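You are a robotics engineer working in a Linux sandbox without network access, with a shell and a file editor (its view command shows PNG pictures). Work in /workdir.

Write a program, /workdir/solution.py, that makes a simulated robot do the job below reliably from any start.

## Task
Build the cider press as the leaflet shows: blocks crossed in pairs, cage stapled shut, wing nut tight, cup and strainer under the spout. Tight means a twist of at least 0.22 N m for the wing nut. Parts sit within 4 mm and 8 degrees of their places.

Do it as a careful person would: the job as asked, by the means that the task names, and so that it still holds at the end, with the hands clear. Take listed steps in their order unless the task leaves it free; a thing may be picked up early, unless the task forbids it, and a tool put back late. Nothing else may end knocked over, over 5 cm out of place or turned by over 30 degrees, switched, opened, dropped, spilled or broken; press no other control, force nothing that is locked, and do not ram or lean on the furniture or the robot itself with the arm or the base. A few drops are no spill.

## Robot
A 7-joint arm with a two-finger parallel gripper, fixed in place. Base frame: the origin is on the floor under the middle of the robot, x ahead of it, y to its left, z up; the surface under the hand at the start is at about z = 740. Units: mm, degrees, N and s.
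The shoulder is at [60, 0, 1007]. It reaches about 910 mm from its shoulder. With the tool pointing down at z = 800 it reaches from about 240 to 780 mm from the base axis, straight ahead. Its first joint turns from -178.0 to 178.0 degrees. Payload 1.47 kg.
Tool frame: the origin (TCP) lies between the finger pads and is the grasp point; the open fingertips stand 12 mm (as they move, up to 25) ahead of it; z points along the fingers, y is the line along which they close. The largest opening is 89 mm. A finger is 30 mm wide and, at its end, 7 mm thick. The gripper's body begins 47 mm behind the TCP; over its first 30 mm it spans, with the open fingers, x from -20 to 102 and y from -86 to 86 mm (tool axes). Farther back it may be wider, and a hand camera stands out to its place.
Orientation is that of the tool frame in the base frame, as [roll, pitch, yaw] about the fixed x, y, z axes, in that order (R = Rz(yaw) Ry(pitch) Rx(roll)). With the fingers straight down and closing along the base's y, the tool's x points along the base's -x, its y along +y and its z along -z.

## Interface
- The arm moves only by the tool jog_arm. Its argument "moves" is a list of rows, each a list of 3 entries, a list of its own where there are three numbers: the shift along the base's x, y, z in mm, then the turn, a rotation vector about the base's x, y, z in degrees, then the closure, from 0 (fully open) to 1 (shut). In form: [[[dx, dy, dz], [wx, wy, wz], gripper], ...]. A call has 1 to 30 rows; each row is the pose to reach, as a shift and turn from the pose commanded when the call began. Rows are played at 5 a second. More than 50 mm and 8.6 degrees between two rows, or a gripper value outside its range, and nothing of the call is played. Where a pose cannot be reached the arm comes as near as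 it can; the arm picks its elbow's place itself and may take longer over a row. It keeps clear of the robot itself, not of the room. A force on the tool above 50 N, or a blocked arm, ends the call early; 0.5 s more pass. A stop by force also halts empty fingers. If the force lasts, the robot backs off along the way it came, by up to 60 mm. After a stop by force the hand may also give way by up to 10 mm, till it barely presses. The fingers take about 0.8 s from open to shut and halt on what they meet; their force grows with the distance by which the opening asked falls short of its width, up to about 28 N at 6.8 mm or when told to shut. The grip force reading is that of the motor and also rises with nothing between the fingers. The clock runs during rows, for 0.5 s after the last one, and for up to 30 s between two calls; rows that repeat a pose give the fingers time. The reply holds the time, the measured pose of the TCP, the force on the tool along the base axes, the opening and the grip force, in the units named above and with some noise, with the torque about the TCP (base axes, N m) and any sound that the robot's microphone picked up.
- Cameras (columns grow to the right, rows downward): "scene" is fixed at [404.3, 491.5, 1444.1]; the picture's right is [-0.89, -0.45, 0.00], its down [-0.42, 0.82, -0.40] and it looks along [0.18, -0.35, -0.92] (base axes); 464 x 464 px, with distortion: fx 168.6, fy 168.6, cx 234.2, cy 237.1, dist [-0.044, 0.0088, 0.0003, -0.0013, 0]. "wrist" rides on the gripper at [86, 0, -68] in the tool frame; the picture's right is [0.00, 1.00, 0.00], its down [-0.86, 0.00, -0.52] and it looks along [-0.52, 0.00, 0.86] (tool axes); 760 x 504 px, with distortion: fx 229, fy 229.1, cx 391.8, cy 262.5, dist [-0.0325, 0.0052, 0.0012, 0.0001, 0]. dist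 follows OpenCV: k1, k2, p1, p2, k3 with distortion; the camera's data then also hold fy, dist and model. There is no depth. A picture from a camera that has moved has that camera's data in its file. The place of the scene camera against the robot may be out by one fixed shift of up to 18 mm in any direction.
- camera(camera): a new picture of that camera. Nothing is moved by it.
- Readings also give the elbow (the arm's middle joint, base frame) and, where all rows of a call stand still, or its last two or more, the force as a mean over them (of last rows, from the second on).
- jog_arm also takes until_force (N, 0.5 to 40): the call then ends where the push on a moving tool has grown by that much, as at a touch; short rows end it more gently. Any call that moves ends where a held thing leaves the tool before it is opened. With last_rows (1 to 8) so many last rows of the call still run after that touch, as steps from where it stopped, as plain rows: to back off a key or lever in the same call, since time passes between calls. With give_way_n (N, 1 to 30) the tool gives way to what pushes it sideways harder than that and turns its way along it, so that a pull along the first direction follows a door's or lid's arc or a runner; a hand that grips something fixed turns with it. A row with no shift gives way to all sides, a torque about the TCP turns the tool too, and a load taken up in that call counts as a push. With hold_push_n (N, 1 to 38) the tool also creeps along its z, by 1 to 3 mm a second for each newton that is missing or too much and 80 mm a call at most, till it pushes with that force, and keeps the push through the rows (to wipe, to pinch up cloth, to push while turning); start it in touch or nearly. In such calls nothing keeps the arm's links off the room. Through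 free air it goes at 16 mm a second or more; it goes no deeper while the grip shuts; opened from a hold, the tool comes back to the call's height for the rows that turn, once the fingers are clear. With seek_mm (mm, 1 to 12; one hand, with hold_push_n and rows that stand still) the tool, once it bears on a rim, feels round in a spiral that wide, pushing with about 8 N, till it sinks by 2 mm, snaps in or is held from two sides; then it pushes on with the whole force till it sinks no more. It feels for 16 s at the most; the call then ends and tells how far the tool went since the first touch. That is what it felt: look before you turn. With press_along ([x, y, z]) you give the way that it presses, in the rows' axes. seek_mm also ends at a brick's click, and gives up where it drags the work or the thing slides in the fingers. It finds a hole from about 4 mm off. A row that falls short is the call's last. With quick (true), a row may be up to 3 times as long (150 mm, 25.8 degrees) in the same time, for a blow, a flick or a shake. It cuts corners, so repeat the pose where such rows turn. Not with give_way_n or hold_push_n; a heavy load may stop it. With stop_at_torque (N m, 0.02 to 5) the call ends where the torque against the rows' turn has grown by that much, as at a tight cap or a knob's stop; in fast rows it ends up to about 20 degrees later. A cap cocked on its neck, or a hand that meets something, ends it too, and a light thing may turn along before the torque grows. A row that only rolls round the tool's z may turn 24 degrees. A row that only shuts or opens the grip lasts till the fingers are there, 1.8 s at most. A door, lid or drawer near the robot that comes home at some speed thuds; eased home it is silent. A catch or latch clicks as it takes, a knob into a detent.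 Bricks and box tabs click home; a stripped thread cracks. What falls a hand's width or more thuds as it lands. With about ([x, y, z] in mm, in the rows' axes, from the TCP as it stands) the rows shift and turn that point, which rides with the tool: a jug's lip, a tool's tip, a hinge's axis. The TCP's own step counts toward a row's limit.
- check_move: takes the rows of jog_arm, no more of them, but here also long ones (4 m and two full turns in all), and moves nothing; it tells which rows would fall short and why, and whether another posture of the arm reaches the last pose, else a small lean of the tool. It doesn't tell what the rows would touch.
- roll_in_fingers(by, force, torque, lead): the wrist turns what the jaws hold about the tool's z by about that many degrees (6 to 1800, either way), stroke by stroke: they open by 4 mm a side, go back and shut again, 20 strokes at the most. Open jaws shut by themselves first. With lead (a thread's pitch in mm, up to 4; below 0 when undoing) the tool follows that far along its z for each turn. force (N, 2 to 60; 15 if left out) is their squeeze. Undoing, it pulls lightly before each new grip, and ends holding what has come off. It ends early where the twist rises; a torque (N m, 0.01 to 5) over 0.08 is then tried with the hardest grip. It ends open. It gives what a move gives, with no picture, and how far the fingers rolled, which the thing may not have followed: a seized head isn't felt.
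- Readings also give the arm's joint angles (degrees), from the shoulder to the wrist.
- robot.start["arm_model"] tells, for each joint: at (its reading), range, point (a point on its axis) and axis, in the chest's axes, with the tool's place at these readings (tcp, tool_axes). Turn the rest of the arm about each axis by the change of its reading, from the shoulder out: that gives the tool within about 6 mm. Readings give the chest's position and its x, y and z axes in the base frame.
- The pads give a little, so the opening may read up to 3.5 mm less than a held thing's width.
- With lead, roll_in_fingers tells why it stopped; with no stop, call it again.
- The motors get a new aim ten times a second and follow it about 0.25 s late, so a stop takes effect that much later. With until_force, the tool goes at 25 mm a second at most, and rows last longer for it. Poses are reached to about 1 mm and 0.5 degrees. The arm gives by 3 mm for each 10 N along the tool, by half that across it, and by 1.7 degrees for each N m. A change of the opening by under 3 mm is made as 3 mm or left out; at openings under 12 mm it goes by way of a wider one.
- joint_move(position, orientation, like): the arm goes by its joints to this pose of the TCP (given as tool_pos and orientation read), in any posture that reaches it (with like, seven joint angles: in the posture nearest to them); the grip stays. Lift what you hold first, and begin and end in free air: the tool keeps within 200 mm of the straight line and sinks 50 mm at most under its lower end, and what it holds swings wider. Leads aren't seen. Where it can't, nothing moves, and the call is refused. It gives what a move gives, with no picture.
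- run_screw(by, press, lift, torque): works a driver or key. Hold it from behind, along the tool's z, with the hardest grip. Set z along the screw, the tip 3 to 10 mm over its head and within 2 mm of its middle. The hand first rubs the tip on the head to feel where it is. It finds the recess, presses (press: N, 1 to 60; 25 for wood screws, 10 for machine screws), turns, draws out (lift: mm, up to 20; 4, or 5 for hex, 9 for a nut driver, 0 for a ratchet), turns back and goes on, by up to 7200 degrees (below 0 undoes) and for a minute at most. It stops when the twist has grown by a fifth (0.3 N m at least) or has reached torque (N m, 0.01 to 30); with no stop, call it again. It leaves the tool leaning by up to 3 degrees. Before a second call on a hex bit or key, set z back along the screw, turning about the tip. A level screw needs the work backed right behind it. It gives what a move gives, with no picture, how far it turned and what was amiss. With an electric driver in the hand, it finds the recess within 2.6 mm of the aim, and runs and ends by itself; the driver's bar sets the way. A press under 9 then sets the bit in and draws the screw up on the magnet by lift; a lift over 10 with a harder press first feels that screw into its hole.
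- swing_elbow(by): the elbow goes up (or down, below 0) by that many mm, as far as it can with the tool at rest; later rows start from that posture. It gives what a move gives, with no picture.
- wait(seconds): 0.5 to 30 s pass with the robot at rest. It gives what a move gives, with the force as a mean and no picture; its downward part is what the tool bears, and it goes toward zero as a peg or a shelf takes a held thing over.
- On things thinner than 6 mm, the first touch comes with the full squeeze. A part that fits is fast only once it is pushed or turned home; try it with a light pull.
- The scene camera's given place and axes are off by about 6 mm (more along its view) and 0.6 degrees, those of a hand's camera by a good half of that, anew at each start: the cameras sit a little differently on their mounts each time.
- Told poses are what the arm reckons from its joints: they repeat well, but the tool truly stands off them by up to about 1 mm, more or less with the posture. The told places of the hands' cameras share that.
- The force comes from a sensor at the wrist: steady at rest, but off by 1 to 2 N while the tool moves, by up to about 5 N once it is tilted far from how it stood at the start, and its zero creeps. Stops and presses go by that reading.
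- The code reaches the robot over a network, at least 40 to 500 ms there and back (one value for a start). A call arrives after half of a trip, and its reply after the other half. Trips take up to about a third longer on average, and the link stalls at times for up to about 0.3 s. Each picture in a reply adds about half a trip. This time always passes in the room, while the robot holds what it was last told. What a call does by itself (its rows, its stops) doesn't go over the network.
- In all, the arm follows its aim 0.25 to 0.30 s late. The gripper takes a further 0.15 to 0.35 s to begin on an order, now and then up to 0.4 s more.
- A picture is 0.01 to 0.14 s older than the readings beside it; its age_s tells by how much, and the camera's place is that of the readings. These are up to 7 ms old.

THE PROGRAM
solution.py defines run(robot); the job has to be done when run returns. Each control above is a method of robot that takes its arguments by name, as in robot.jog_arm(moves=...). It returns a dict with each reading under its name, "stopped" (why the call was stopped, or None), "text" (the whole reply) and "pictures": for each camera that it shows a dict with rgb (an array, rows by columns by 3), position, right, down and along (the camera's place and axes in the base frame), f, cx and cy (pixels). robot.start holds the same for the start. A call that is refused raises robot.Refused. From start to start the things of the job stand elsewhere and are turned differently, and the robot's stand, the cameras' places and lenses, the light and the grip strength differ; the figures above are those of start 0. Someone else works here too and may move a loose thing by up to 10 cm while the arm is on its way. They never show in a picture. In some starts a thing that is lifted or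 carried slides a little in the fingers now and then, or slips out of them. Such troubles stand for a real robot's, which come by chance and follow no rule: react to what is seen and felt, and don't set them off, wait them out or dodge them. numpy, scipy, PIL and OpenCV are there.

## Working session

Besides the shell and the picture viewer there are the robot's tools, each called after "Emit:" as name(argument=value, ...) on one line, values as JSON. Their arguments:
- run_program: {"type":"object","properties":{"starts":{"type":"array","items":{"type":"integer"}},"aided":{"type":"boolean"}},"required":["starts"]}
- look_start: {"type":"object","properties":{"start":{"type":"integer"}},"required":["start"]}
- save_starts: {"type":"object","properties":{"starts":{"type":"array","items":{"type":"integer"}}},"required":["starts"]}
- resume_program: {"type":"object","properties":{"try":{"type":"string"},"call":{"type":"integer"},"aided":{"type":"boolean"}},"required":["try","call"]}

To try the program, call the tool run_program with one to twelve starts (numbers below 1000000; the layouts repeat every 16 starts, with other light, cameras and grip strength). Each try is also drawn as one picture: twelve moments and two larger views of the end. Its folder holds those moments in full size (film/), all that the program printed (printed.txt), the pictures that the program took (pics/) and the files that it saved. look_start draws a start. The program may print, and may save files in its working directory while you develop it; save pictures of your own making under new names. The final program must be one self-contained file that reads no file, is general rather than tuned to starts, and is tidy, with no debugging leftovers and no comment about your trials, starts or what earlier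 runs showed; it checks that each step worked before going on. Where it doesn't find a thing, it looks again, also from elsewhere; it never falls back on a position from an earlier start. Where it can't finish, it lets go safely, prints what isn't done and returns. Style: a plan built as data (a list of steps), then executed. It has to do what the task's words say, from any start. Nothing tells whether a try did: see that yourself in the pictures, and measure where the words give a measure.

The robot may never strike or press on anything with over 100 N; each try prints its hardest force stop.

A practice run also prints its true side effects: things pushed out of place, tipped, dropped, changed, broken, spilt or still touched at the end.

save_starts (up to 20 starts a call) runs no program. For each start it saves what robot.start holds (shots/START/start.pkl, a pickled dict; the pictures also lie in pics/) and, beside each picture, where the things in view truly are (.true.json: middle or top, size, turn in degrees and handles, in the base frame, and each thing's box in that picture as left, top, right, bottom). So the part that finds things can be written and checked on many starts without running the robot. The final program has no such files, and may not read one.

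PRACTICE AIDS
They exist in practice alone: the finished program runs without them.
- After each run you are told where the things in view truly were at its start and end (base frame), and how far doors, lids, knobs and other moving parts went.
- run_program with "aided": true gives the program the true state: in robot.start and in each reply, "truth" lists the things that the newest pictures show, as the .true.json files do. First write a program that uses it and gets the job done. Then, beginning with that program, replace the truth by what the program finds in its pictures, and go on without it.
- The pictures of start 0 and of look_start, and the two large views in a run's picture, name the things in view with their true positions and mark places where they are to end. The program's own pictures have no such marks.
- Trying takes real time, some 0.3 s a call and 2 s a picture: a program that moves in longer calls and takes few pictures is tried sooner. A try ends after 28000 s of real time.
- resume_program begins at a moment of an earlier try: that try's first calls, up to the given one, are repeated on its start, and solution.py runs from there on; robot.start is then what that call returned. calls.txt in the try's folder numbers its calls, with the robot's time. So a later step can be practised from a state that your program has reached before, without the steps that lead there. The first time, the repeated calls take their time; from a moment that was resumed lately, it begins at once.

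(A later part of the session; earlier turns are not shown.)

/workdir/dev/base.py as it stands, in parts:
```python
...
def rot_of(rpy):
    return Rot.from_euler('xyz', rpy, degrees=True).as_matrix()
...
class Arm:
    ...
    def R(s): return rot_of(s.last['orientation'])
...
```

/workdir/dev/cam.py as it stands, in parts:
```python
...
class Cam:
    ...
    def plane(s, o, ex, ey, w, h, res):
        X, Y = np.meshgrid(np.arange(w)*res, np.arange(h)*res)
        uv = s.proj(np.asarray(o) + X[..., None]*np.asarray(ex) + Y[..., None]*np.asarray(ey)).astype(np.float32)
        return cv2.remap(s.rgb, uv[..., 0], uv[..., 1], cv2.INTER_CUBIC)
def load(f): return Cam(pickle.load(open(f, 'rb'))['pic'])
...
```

Emit:
run_program(starts=[0])

```text
start 0: the program ran to its end; ended at 112 s after 81 calls; force stops 1, the hardest at 56 N; side effects: none; picture: runs/007_start0/film.png
truly, at the start (base frame, mm): drain disc middle [372.0, 309.0, 752.0], turned -131.0 degrees; half-moon board middle [335.0, 476.0, 753.0], turned -71.0 degrees; half-moon board middle [620.0, 414.0, 753.0], turned -69.0 degrees; press block middle [312.0, 597.0, 750.0], turned -106.0 degrees; press block middle [610.0, 553.0, 750.0], turned 90.0 degrees; press block middle [532.0, 255.0, 750.0], turned 117.0 degrees; press block middle [480.0, 608.0, 750.0], turned -95.0 degrees; press block middle [556.0, 605.0, 750.0], turned -100.0 degrees; press block middle [421.0, 597.0, 750.0], turned -108.0 degrees; cage half middle [671.0, 176.0, 787.0], turned -32.0 degrees; cage half middle [502.0, -143.0, 787.0], turned -77.0 degrees; cage staple middle [622.0, 20.0, 746.0], turned -90.0 degrees; cage staple middle [422.0, -407.0, 746.0], turned 127.0 degrees; red pressure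 plate middle [371.0, -278.0, 749.0], turned 67.0 degrees; thrust washer middle [304.0, -382.0, 750.0], turned -106.0 degrees; juice cup middle [342.0, -155.0, 767.0], turned -73.0 degrees
truly, at the end (base frame, mm): drain disc middle [372.0, 309.0, 752.0], turned -131.0 degrees; half-moon board middle [335.0, 476.0, 753.0], turned -71.0 degrees; half-moon board middle [620.0, 414.0, 753.0], turned -69.0 degrees; press block middle [312.0, 597.0, 750.0], turned -106.0 degrees; press block middle [610.0, 553.0, 750.0], turned 90.0 degrees; press block middle [532.0, 255.0, 750.0], turned 117.0 degrees; press block middle [480.0, 608.0, 750.0], turned -95.0 degrees; press block middle [556.0, 605.0, 750.0], turned -100.0 degrees; press block middle [421.0, 597.0, 750.0], turned -108.0 degrees; cage half middle [671.0, 176.0, 787.0], turned -32.0 degrees; cage half middle [502.0, -143.0, 787.0], turned -77.0 degrees; cage staple middle [622.0, 20.0, 746.0], turned -90.0 degrees; cage staple middle [422.0, -407.0, 746.0], turned 127.0 degrees; red pressure plate middle [371.0, -278.0, 749.0], turned 67.0 degrees; juice cup middle [342.0, -155.0, 767.0], turned -73.0 degrees; juice strainer middle [600.0, -434.0, 748.0], turned 77.0 degrees
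37.2]
jm 2.5s [ 0.1 -0.6  0. ] [-0.1  0.  -0.1] [-31.7  -2.3   0.  104.4  29.4  97.1  56.9] [-7.3 -0.   7.  -0.1  0.2  0.1 -0.1] None
p5 [ 0.3  0.2 -0. ] None [-36.3, 7.8, 7.1, 124.8, 31.4, 69.4, 43.7]
jm 1.3s [-0.2 -0.   0. ] [-0.  -0.2 -0.1] [-12.  -14.    0.  113.2   9.8  83.1  76.6] [-0.2 -0.2  0.1  0.2  0.1 -0.2  0. ] None
p6 [-0.3 -0.3  0.3] None [-11.4, -4.1, 0.7, 138.2, 13.4, 48.6, 70.3]
jm 1.3s [-0.1  0.6  0. ] [-0.3 -0.1  0.2] [-15.5 -12.8   0.  115.2  28.9  86.8  70.5] [ 0.3 -0.  -0.1  0.  -0.3 -0.1  0.1] None
p7 [0.1 0.2 0.8] None [-14.4, -9.5, 0.5, 129.5, 30.9, 70.7, 63.0]
jm 2.0s [-0.  -0.5  0.6] [ 0.  -0.2  0.1] [  9.2   9.3   0.   85.3   2.4 100.3   9.4] [-0.4 -0.2  0.5  0.1 -0.1 -0.2 -0.1] None
p8 [-0.6 -0.3 -0.6] None [8.5, 9.3, 0.6, 100.9, 2.6, 84.9, 8.6]
jm 2.1s [-0.1  0.4  0.4] [ 0.3 -0.1  0.1] [ 35.7   2.    0.   97.8 -24.2  98.1 -53.9] [-14.9  -0.1  15.2  -0.   -0.3   0.    0.3] None
p9 [ 0.9 -0.1  0.6] None [20.1, 4.6, 14.9, 112.5, -25.3, 82.3, -47.2]
jm 2.2s [-0.1 -0.1 -0.1] [ 0.1  0.2 -0.2] [ 15.1 -30.4   0.  126.5  -0.   83.9  15.1] [-0.8  0.1  0.5 -0.1  0.4  0.1 -0.2] None
p10 [ 0.2 -0.2 -0.3] None [14.2, -30.5, 0.7, 131.1, 0.3, 79.7, 15.1]
jm 2.3s [0.2 1.2 0.2] [-0.1  0.   0.1] [-19.4 -16.7   0.  115.5  -0.   81.2  -9.4] [ 1.   0.  -0.6 -0.  -0.3  0.   0.4] None
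cage3 [-0.5  0.1 -0.6] None [-18.0, -10.7, -1.3, 138.2, -0.4, 52.5, -9.1]
jm 2.1s [ 1.5 -0.1  0. ] [-0.1  0.1 -0.1] [-29.2  11.1   0.   97.4  15.4  84.7  47.6] [ 0.3  0.2 -0.3 -0.2 -0.  -0.1  0.2] None
cage4 [ 0.3 -0.1 -0.4] None [-27.9, 18.6, -0.6, 110.2, 17.5, 65.0, 42.2]
jm 2.6s [ 0.1 -0.1  0.3] [-0.   0.1  0. ] [-26.8 -27.9   0.  141.4  12.   55.8 132.3] [-0.7  0.1  0.7 -0.2  0.3  0.2 -0.2] None
cage5 [ 0.5  0.4 -0.3] None [-24.2, -14.0, -0.2, 155.0, 20.6, 28.6, 123.3]
jm 3.7s [0.5 0.1 0.9] [-0.  -0.1  0.1] [-10.2  -4.4   0.  116.4  -0.   68.   -0.2] [ 1.9  0.  -1.8 -0.1 -0.1  0.1 -0. ] None
cage6 [-0.3 -0.4 -0.3] None [-8.3, 4.5, -2.0, 129.4, 0.3, 46.0, -0.5]
jm 1.7s [0.3 1.5 0. ] [-0. -0. -0.] [16.2 24.5  0.  65.9 -0.  89.6  1.2] [-0.2  0.4  0.4 -0.5 -0.2  0.2  0.2] None
cage7 [ 0.3 -0.1  0.2] None [15.6, 25.8, 0.7, 92.5, -0.4, 61.8, 1.4]
jm 3.2s [ 0.4 -0.2  0.5] [-0.2 -0.1  0.2] [  26.6   12.7    0.    88.7  -22.7   65.9 -116.4] [-4.1  0.1  4.7 -0.1 -1.4  0.4  0.6] None
cage8 [-0.4 -0.1 -0.4] None [26.3, 23.7, -2.1, 108.5, -33.1, 37.5, -100.8]
refused it found no way there; nothing moved
cup3 [34.5 38.1 30.2] None [29.6, -96.5, -84.7, 166.9, -88.2, 72.2, -175.3]
```

```bash
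cd /workdir; cat >> dev/cam.py <<'EOF'
from scipy.spatial.transform import Rotation as Rot
def loadc(f):
    c = load(f); x = np.load('/workdir/dev/cal0.npy')
    c.c = c.c + x[:3] @ c.A; c.A = Rot.from_rotvec(x[3:6], degrees=True).as_matrix().T @ c.A
    return c
def gridview(c, o, ex, ey, xr, yr, res, step=10, label=''):
    o, ex, ey = map(lambda v: np.array(v, float), (o, ex, ey))
    w, h = int((xr[1]-xr[0])/res), int((yr[1]-yr[0])/res)
    im = c.plane(o + ex*xr[0] + ey*yr[1], ex, -ey, w, h, res)[..., ::-1].copy()
    ov = im.copy()
    for x in range(int(np.ceil(xr[0]/step))*step, xr[1], step):
        u = int(round((x-xr[0])/res)); cv2.line(ov, (u, 0), (u, h), (255, 255, 0), 1); cv2.putText(im, str(x), (u+1, h-3), 0, 0.36, (0, 255, 255), 1)
    for y in range(int(np.ceil(yr[0]/step))*step, yr[1], step):
        v = int(round((yr[1]-y)/res)); cv2.line(ov, (0, v), (w, v), (255, 255, 0), 1); cv2.putText(im, str(y), (1, v-2), 0, 0.36, (0, 255, 255), 1)
    im = cv2.addWeighted(im, 0.78, ov, 0.22, 0); cv2.putText(im, label, (30, 14), 0, 0.5, (0, 255, 0), 1)
    return im
def sheet(ims, cols, out='/workdir/view/a.png'):
    h = max(i.shape[0] for i in ims); w = max(i.shape[1] for i in ims)
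    ims = [cv2.copyMakeBorder(i, 0, h-i.shape[0], 0, w-i.shape[1], 0) for i in ims]
    while len(ims) % cols: ims.append(np.zeros_like(ims[0]))
    cv2.imwrite(out, np.vstack([np.hstack(ims[i:i+cols]) for i in range(0, len(ims), cols)]))
EOF
python3 -c "
import sys; sys.path.insert(0,'dev')
from cam import *
from base import rot_of
ims=[]
for k in range(4):
    f=f'runs/007_start0/g{k}.pkl'; d=pickle.load(open(f,'rb')); c=load(f); R=rot_of(d['last']['orientation']); p=np.array(d['last']['tool_pos'])
    print(R.T@(c.c-p))
    ims.append(gridview(c,p,R[:,2],R[:,0] if k<2 else R[:,1],(-260,40),(-70,130) if k<2 else (-100,100),0.42,20))
sheet(ims,2)
"
```

```text
[   1.41855831 -200.06336198  -79.72081839]
[   0.93072215 -200.34099541  -80.35091359]
[-199.79133104    1.52383781  -79.79900976]
[-200.53857221   -1.2327536   -79.39377414]
```

View /workdir/view/a.png

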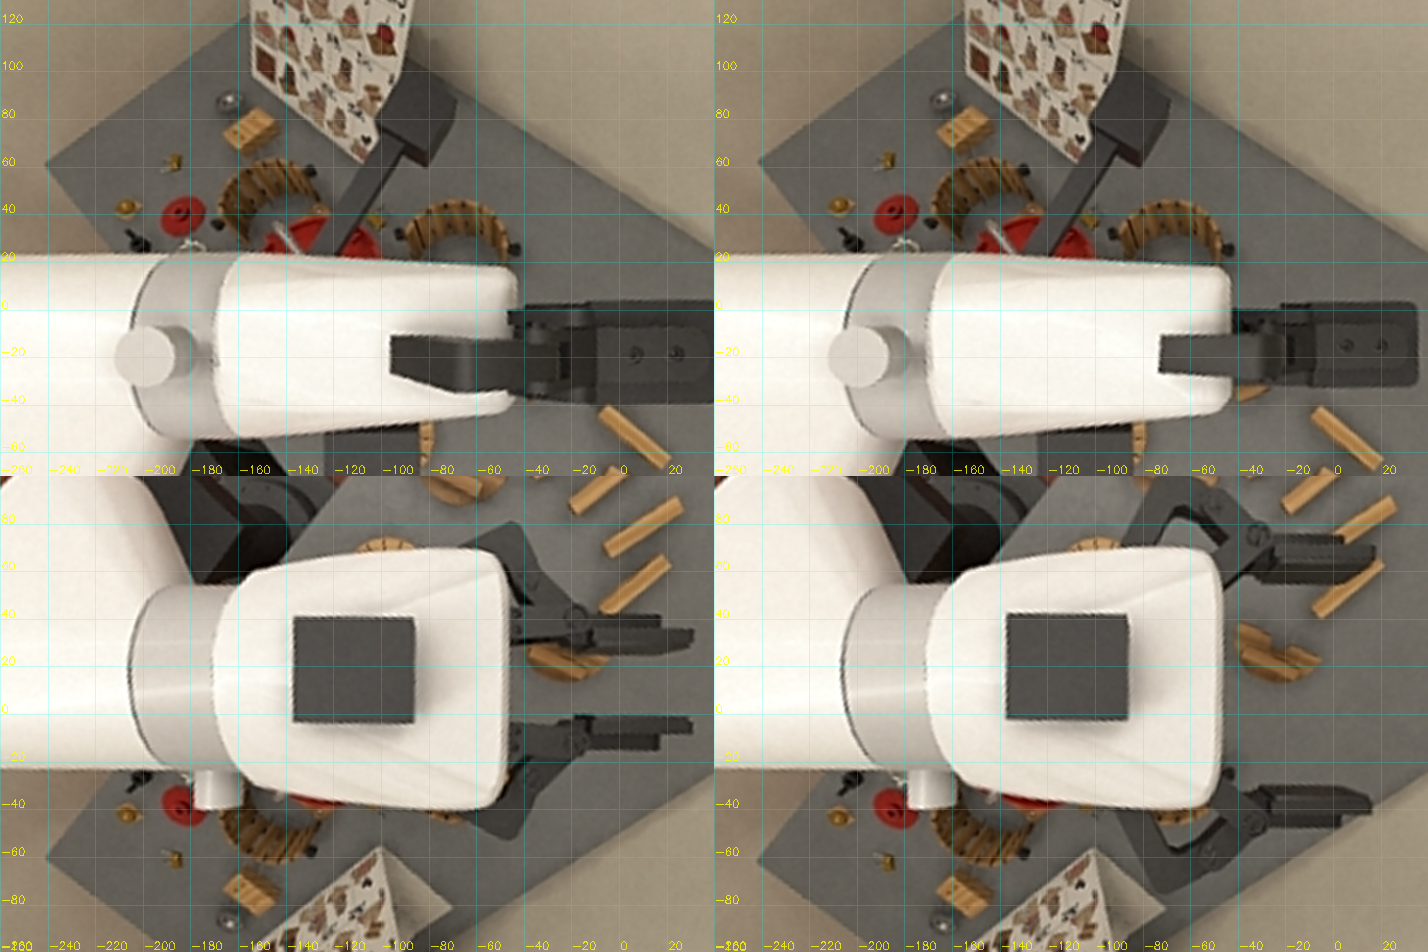

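```bash
cd /workdir; python3 -c "
import sys; sys.path.insert(0,'dev')
from cam import *
from base import rot_of
ims=[]
for k in (1,2):
    f=f'runs/007_start0/g{k}.pkl'; d=pickle.load(open(f,'rb')); c=load(f); R=rot_of(d['last']['orientation']); p=np.array(d['last']['tool_pos'])
    c.c=c.c+np.array([0,0,0])
    ims.append(gridview(c,p,R[:,2],R[:,0] if k<2 else R[:,1],(-330,50),(-150,130) if k<2 else (-100,180),0.52,20))
for k in (0,3):
    f=f'runs/006_start0/g{k}.pkl'; im=load(f).rgb[::1,:,::-1][0:230,90:390]; ims.append(cv2.resize(im,None,fx=2.3,fy=2.3,interpolation=cv2.INTER_CUBIC))
sheet(ims,2)
"
```

```text
(no output)
```

View /workdir/view/a.png

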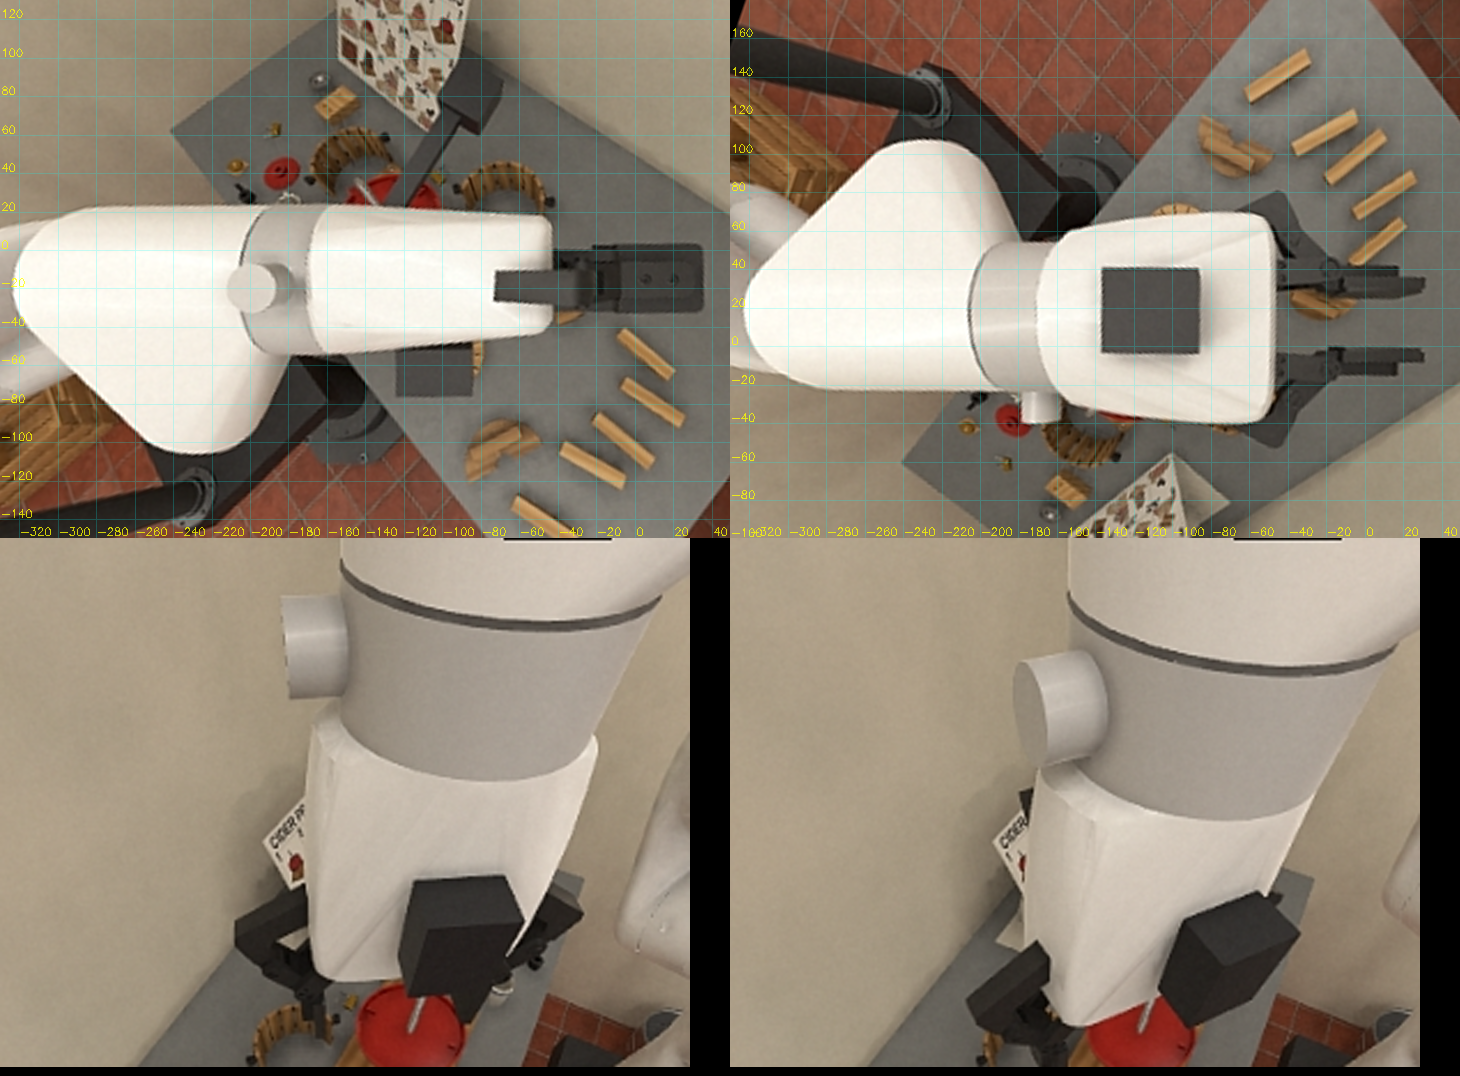

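```bash
cd /workdir
python3 -c "
import sys; sys.path.insert(0,'dev')
from cam import *
D='runs/007_start0/'
o=[456.5,84,0]
X,Y,Z=np.array([0,-1.,0]),np.array([1.,0,0]),np.array([0,0,1.])
ims=[gridview(loadc(D+'p7.pkl'),o,Y,Z,(-110,110),(810,1010),0.3,10,'p7 YZ'),gridview(loadc(D+'p8.pkl'),o,X,Z,(-100,130),(810,1010),0.3,10,'p8 XZ'),
gridview(loadc(D+'p10.pkl'),np.array(o)+[0,0,862],X,Y,(-105,125),(-105,105),0.3,10,'p10 z862'),gridview(loadc(D+'p6.pkl'),np.array(o)+[0,0,756],X,Y,(30,190),(-115,115),0.32,10,'p6 z756')]
sheet(ims,2)
"
```

```text
(no output)
```

View /workdir/view/a.png

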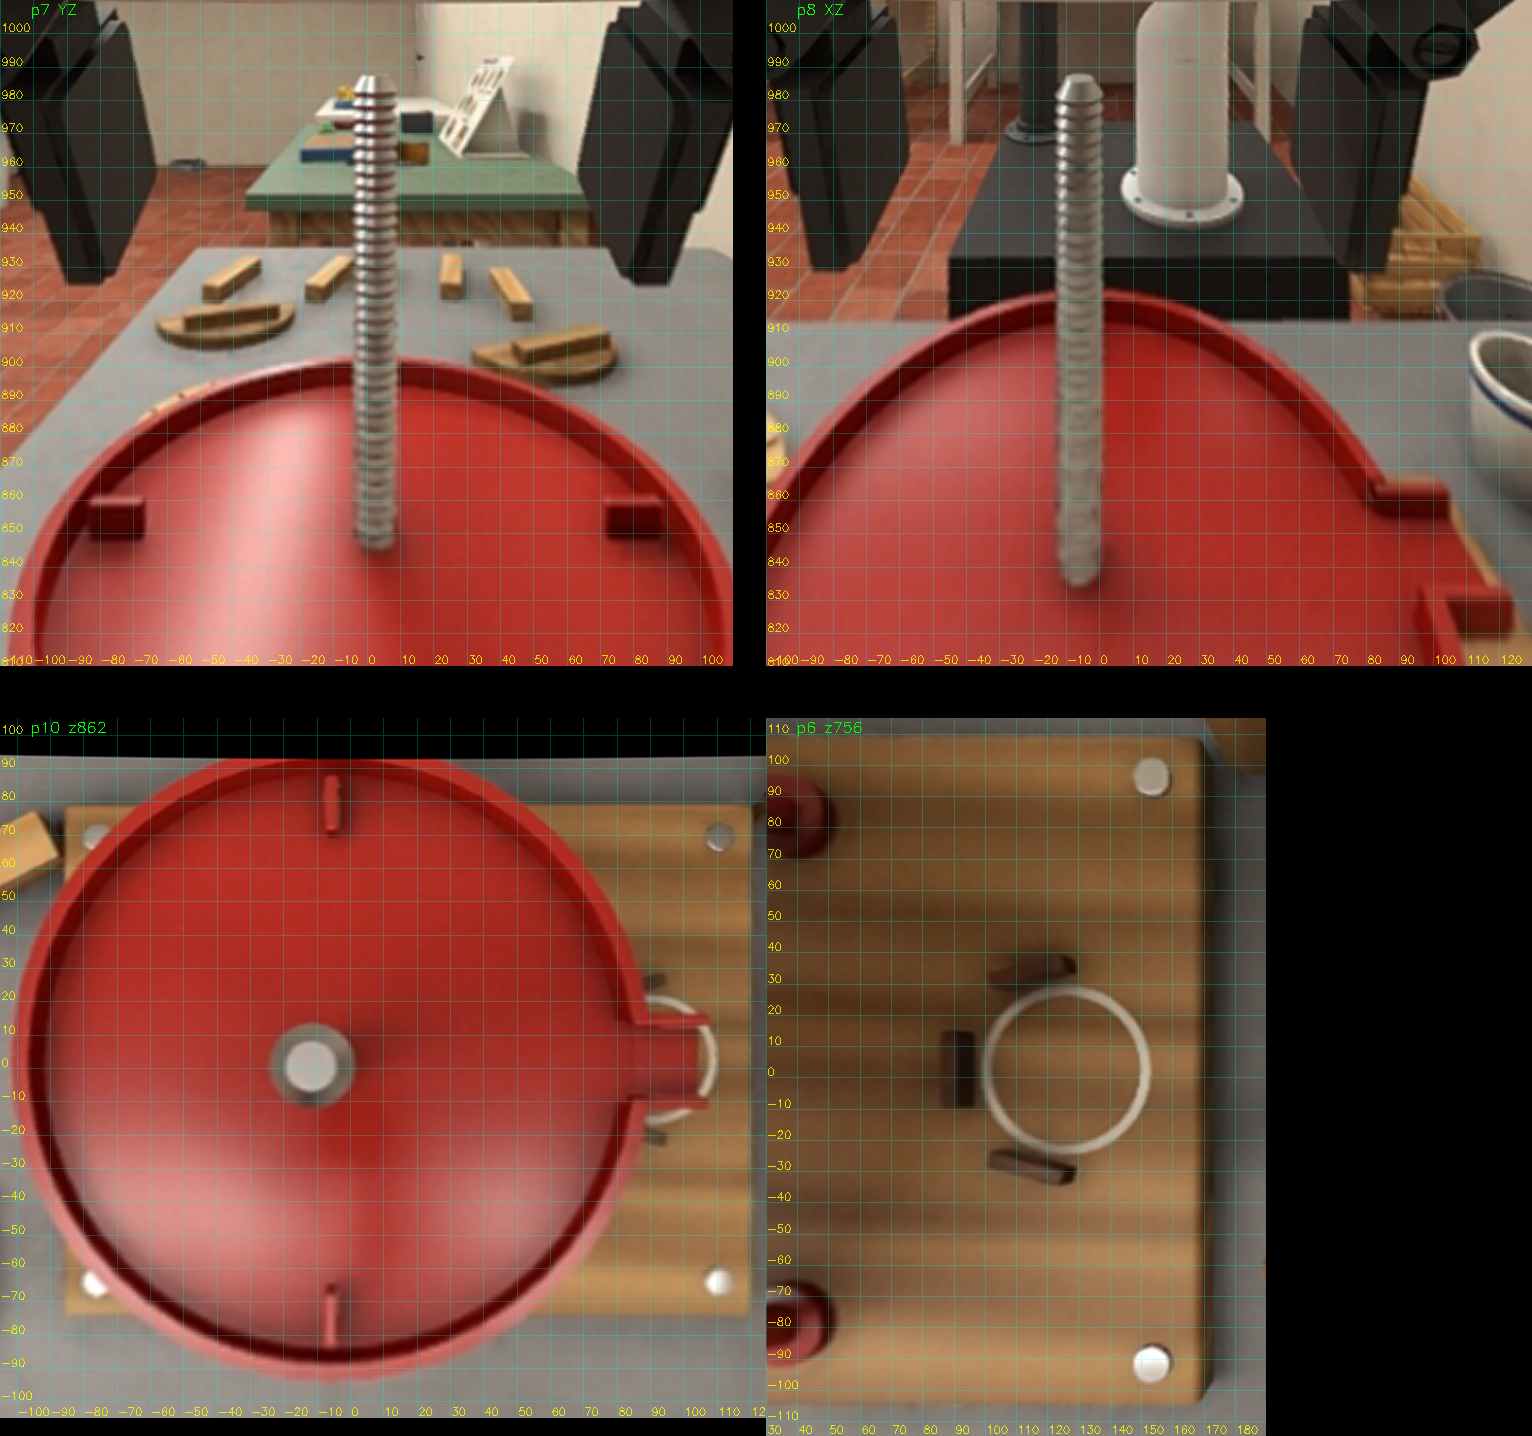

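```bash
cd /workdir; python3 -c "
import sys; sys.path.insert(0,'dev')
from cam import *
D5,D6,D7='runs/005_start0/','runs/006_start0/','runs/007_start0/'
Z=np.array([0,0,1.])
def ax(a): a=np.radians(a); return np.array([np.cos(a),np.sin(a),0]),np.array([-np.sin(a),np.cos(a),0])
X,Y=ax(-77); o=np.array([502,-143,0.])-X*43
ims=[gridview(loadc(D7+'cage3.pkl'),o+Z*834,Y,X,(-105,105),(-10,90),0.28,10,'cage3 z834'),
gridview(loadc(D7+'cage6.pkl'),o+Z*826,Y,X,(60,110),(-5,35),0.11,5,'cage6 z826'),
gridview(loadc(D7+'cage4.pkl'),o+X*30,Y,Z,(-105,105),(735,845),0.28,10,'cage4 x=30'),
gridview(loadc(D7+'cage5.pkl'),o-Y*90,X,Z,(-20,90),(735,845),0.28,10,'cage5 y=-90')]
X,Y=ax(-32); o=np.array([671,176,0.])-X*43
ims+=[gridview(loadc(D7+'cage7.pkl'),o+Z*834,Y,X,(-105,105),(-10,90),0.28,10,'cage7 z834'),
gridview(loadc(D7+'cage8.pkl'),o+X*80,Y,Z,(-105,105),(735,845),0.28,10,'cage8 x=80')]
sheet(ims,2)
"
```

```text
(no output)
```

View /workdir/view/a.png

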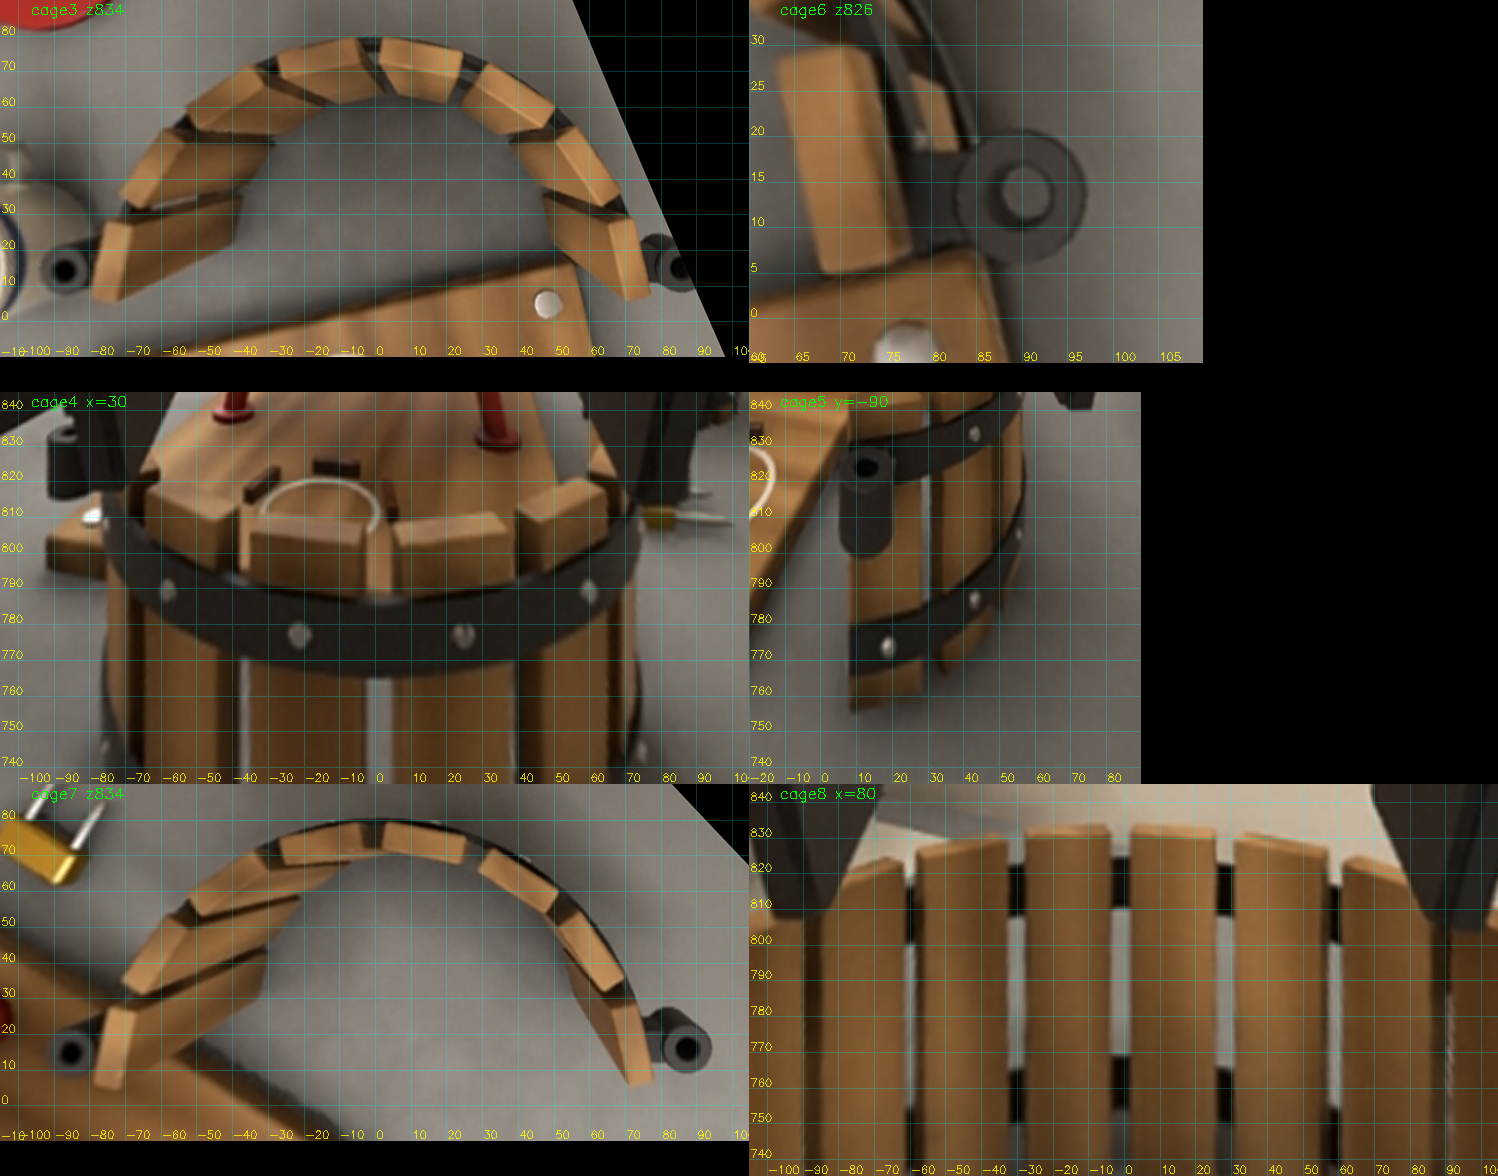

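```bash
cd /workdir; python3 -c "
import sys; sys.path.insert(0,'dev')
from cam import *
D5,D6,D7='runs/005_start0/','runs/006_start0/','runs/007_start0/'
Z=np.array([0,0,1.])
def ax(a): a=np.radians(a); return np.array([np.cos(a),np.sin(a),0]),np.array([-np.sin(a),np.cos(a),0])
X,Y=ax(95); o=np.array([279,-278,740.])
ims=[gridview(loadc(D5+'nut0.pkl'),o+Z*18,X,Y,(-40,40),(-25,25),0.16,5,'nut z18'),gridview(loadc(D6+'nut5.pkl'),o,X,Z,(-40,40),(-12,45),0.16,5,'nut side')]
X,Y=ax(-73); o=np.array([342,-155,740.])-X*11.5
ims+=[gridview(loadc(D5+'cup2.pkl'),o,X,Z,(-35,60),(-20,80),0.21,10,'cup side')]
X,Y=ax(127); o=np.array([422,-407,740.])
ims+=[gridview(loadc(D5+'staple0.pkl'),o+Z*6,X,Y,(-30,30),(-30,30),0.14,5,'staple z6')]
X,Y=ax(0); o=np.array([600,-434,740.])
ims+=[gridview(loadc(D6+'strainer0.pkl'),o+Z*16,X,Y,(-35,35),(-35,35),0.16,5,'strainer z16')]
o=np.array([371,-278,740.])
ims+=[gridview(loadc(D6+'plate1.pkl'),o,X,Z,(-50,50),(-45,45),0.2,10,'plate side')]
X,Y=ax(-71); o=np.array([335,476,740.])-X*33.5
ims+=[gridview(loadc(D6+'moon0.pkl'),o+Z*26,Y,X,(-75,75),(-10,80),0.3,10,'moon z26')]
X,Y=ax(0); o=np.array([569,-316,740.])
ims+=[gridview(loadc(D6+'rest2.pkl'),o+Z*28,X,Y,(-60,60),(-45,45),0.24,10,'rest z28')]
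o=np.array([372,309,740.])
ims+=[gridview(loadc(D6+'disc0.pkl'),o+Z*24,X,Y,(-30,30),(-30,30),0.14,5,'disc z24')]
sheet(ims,3)
"
```

```text
(no output)
```

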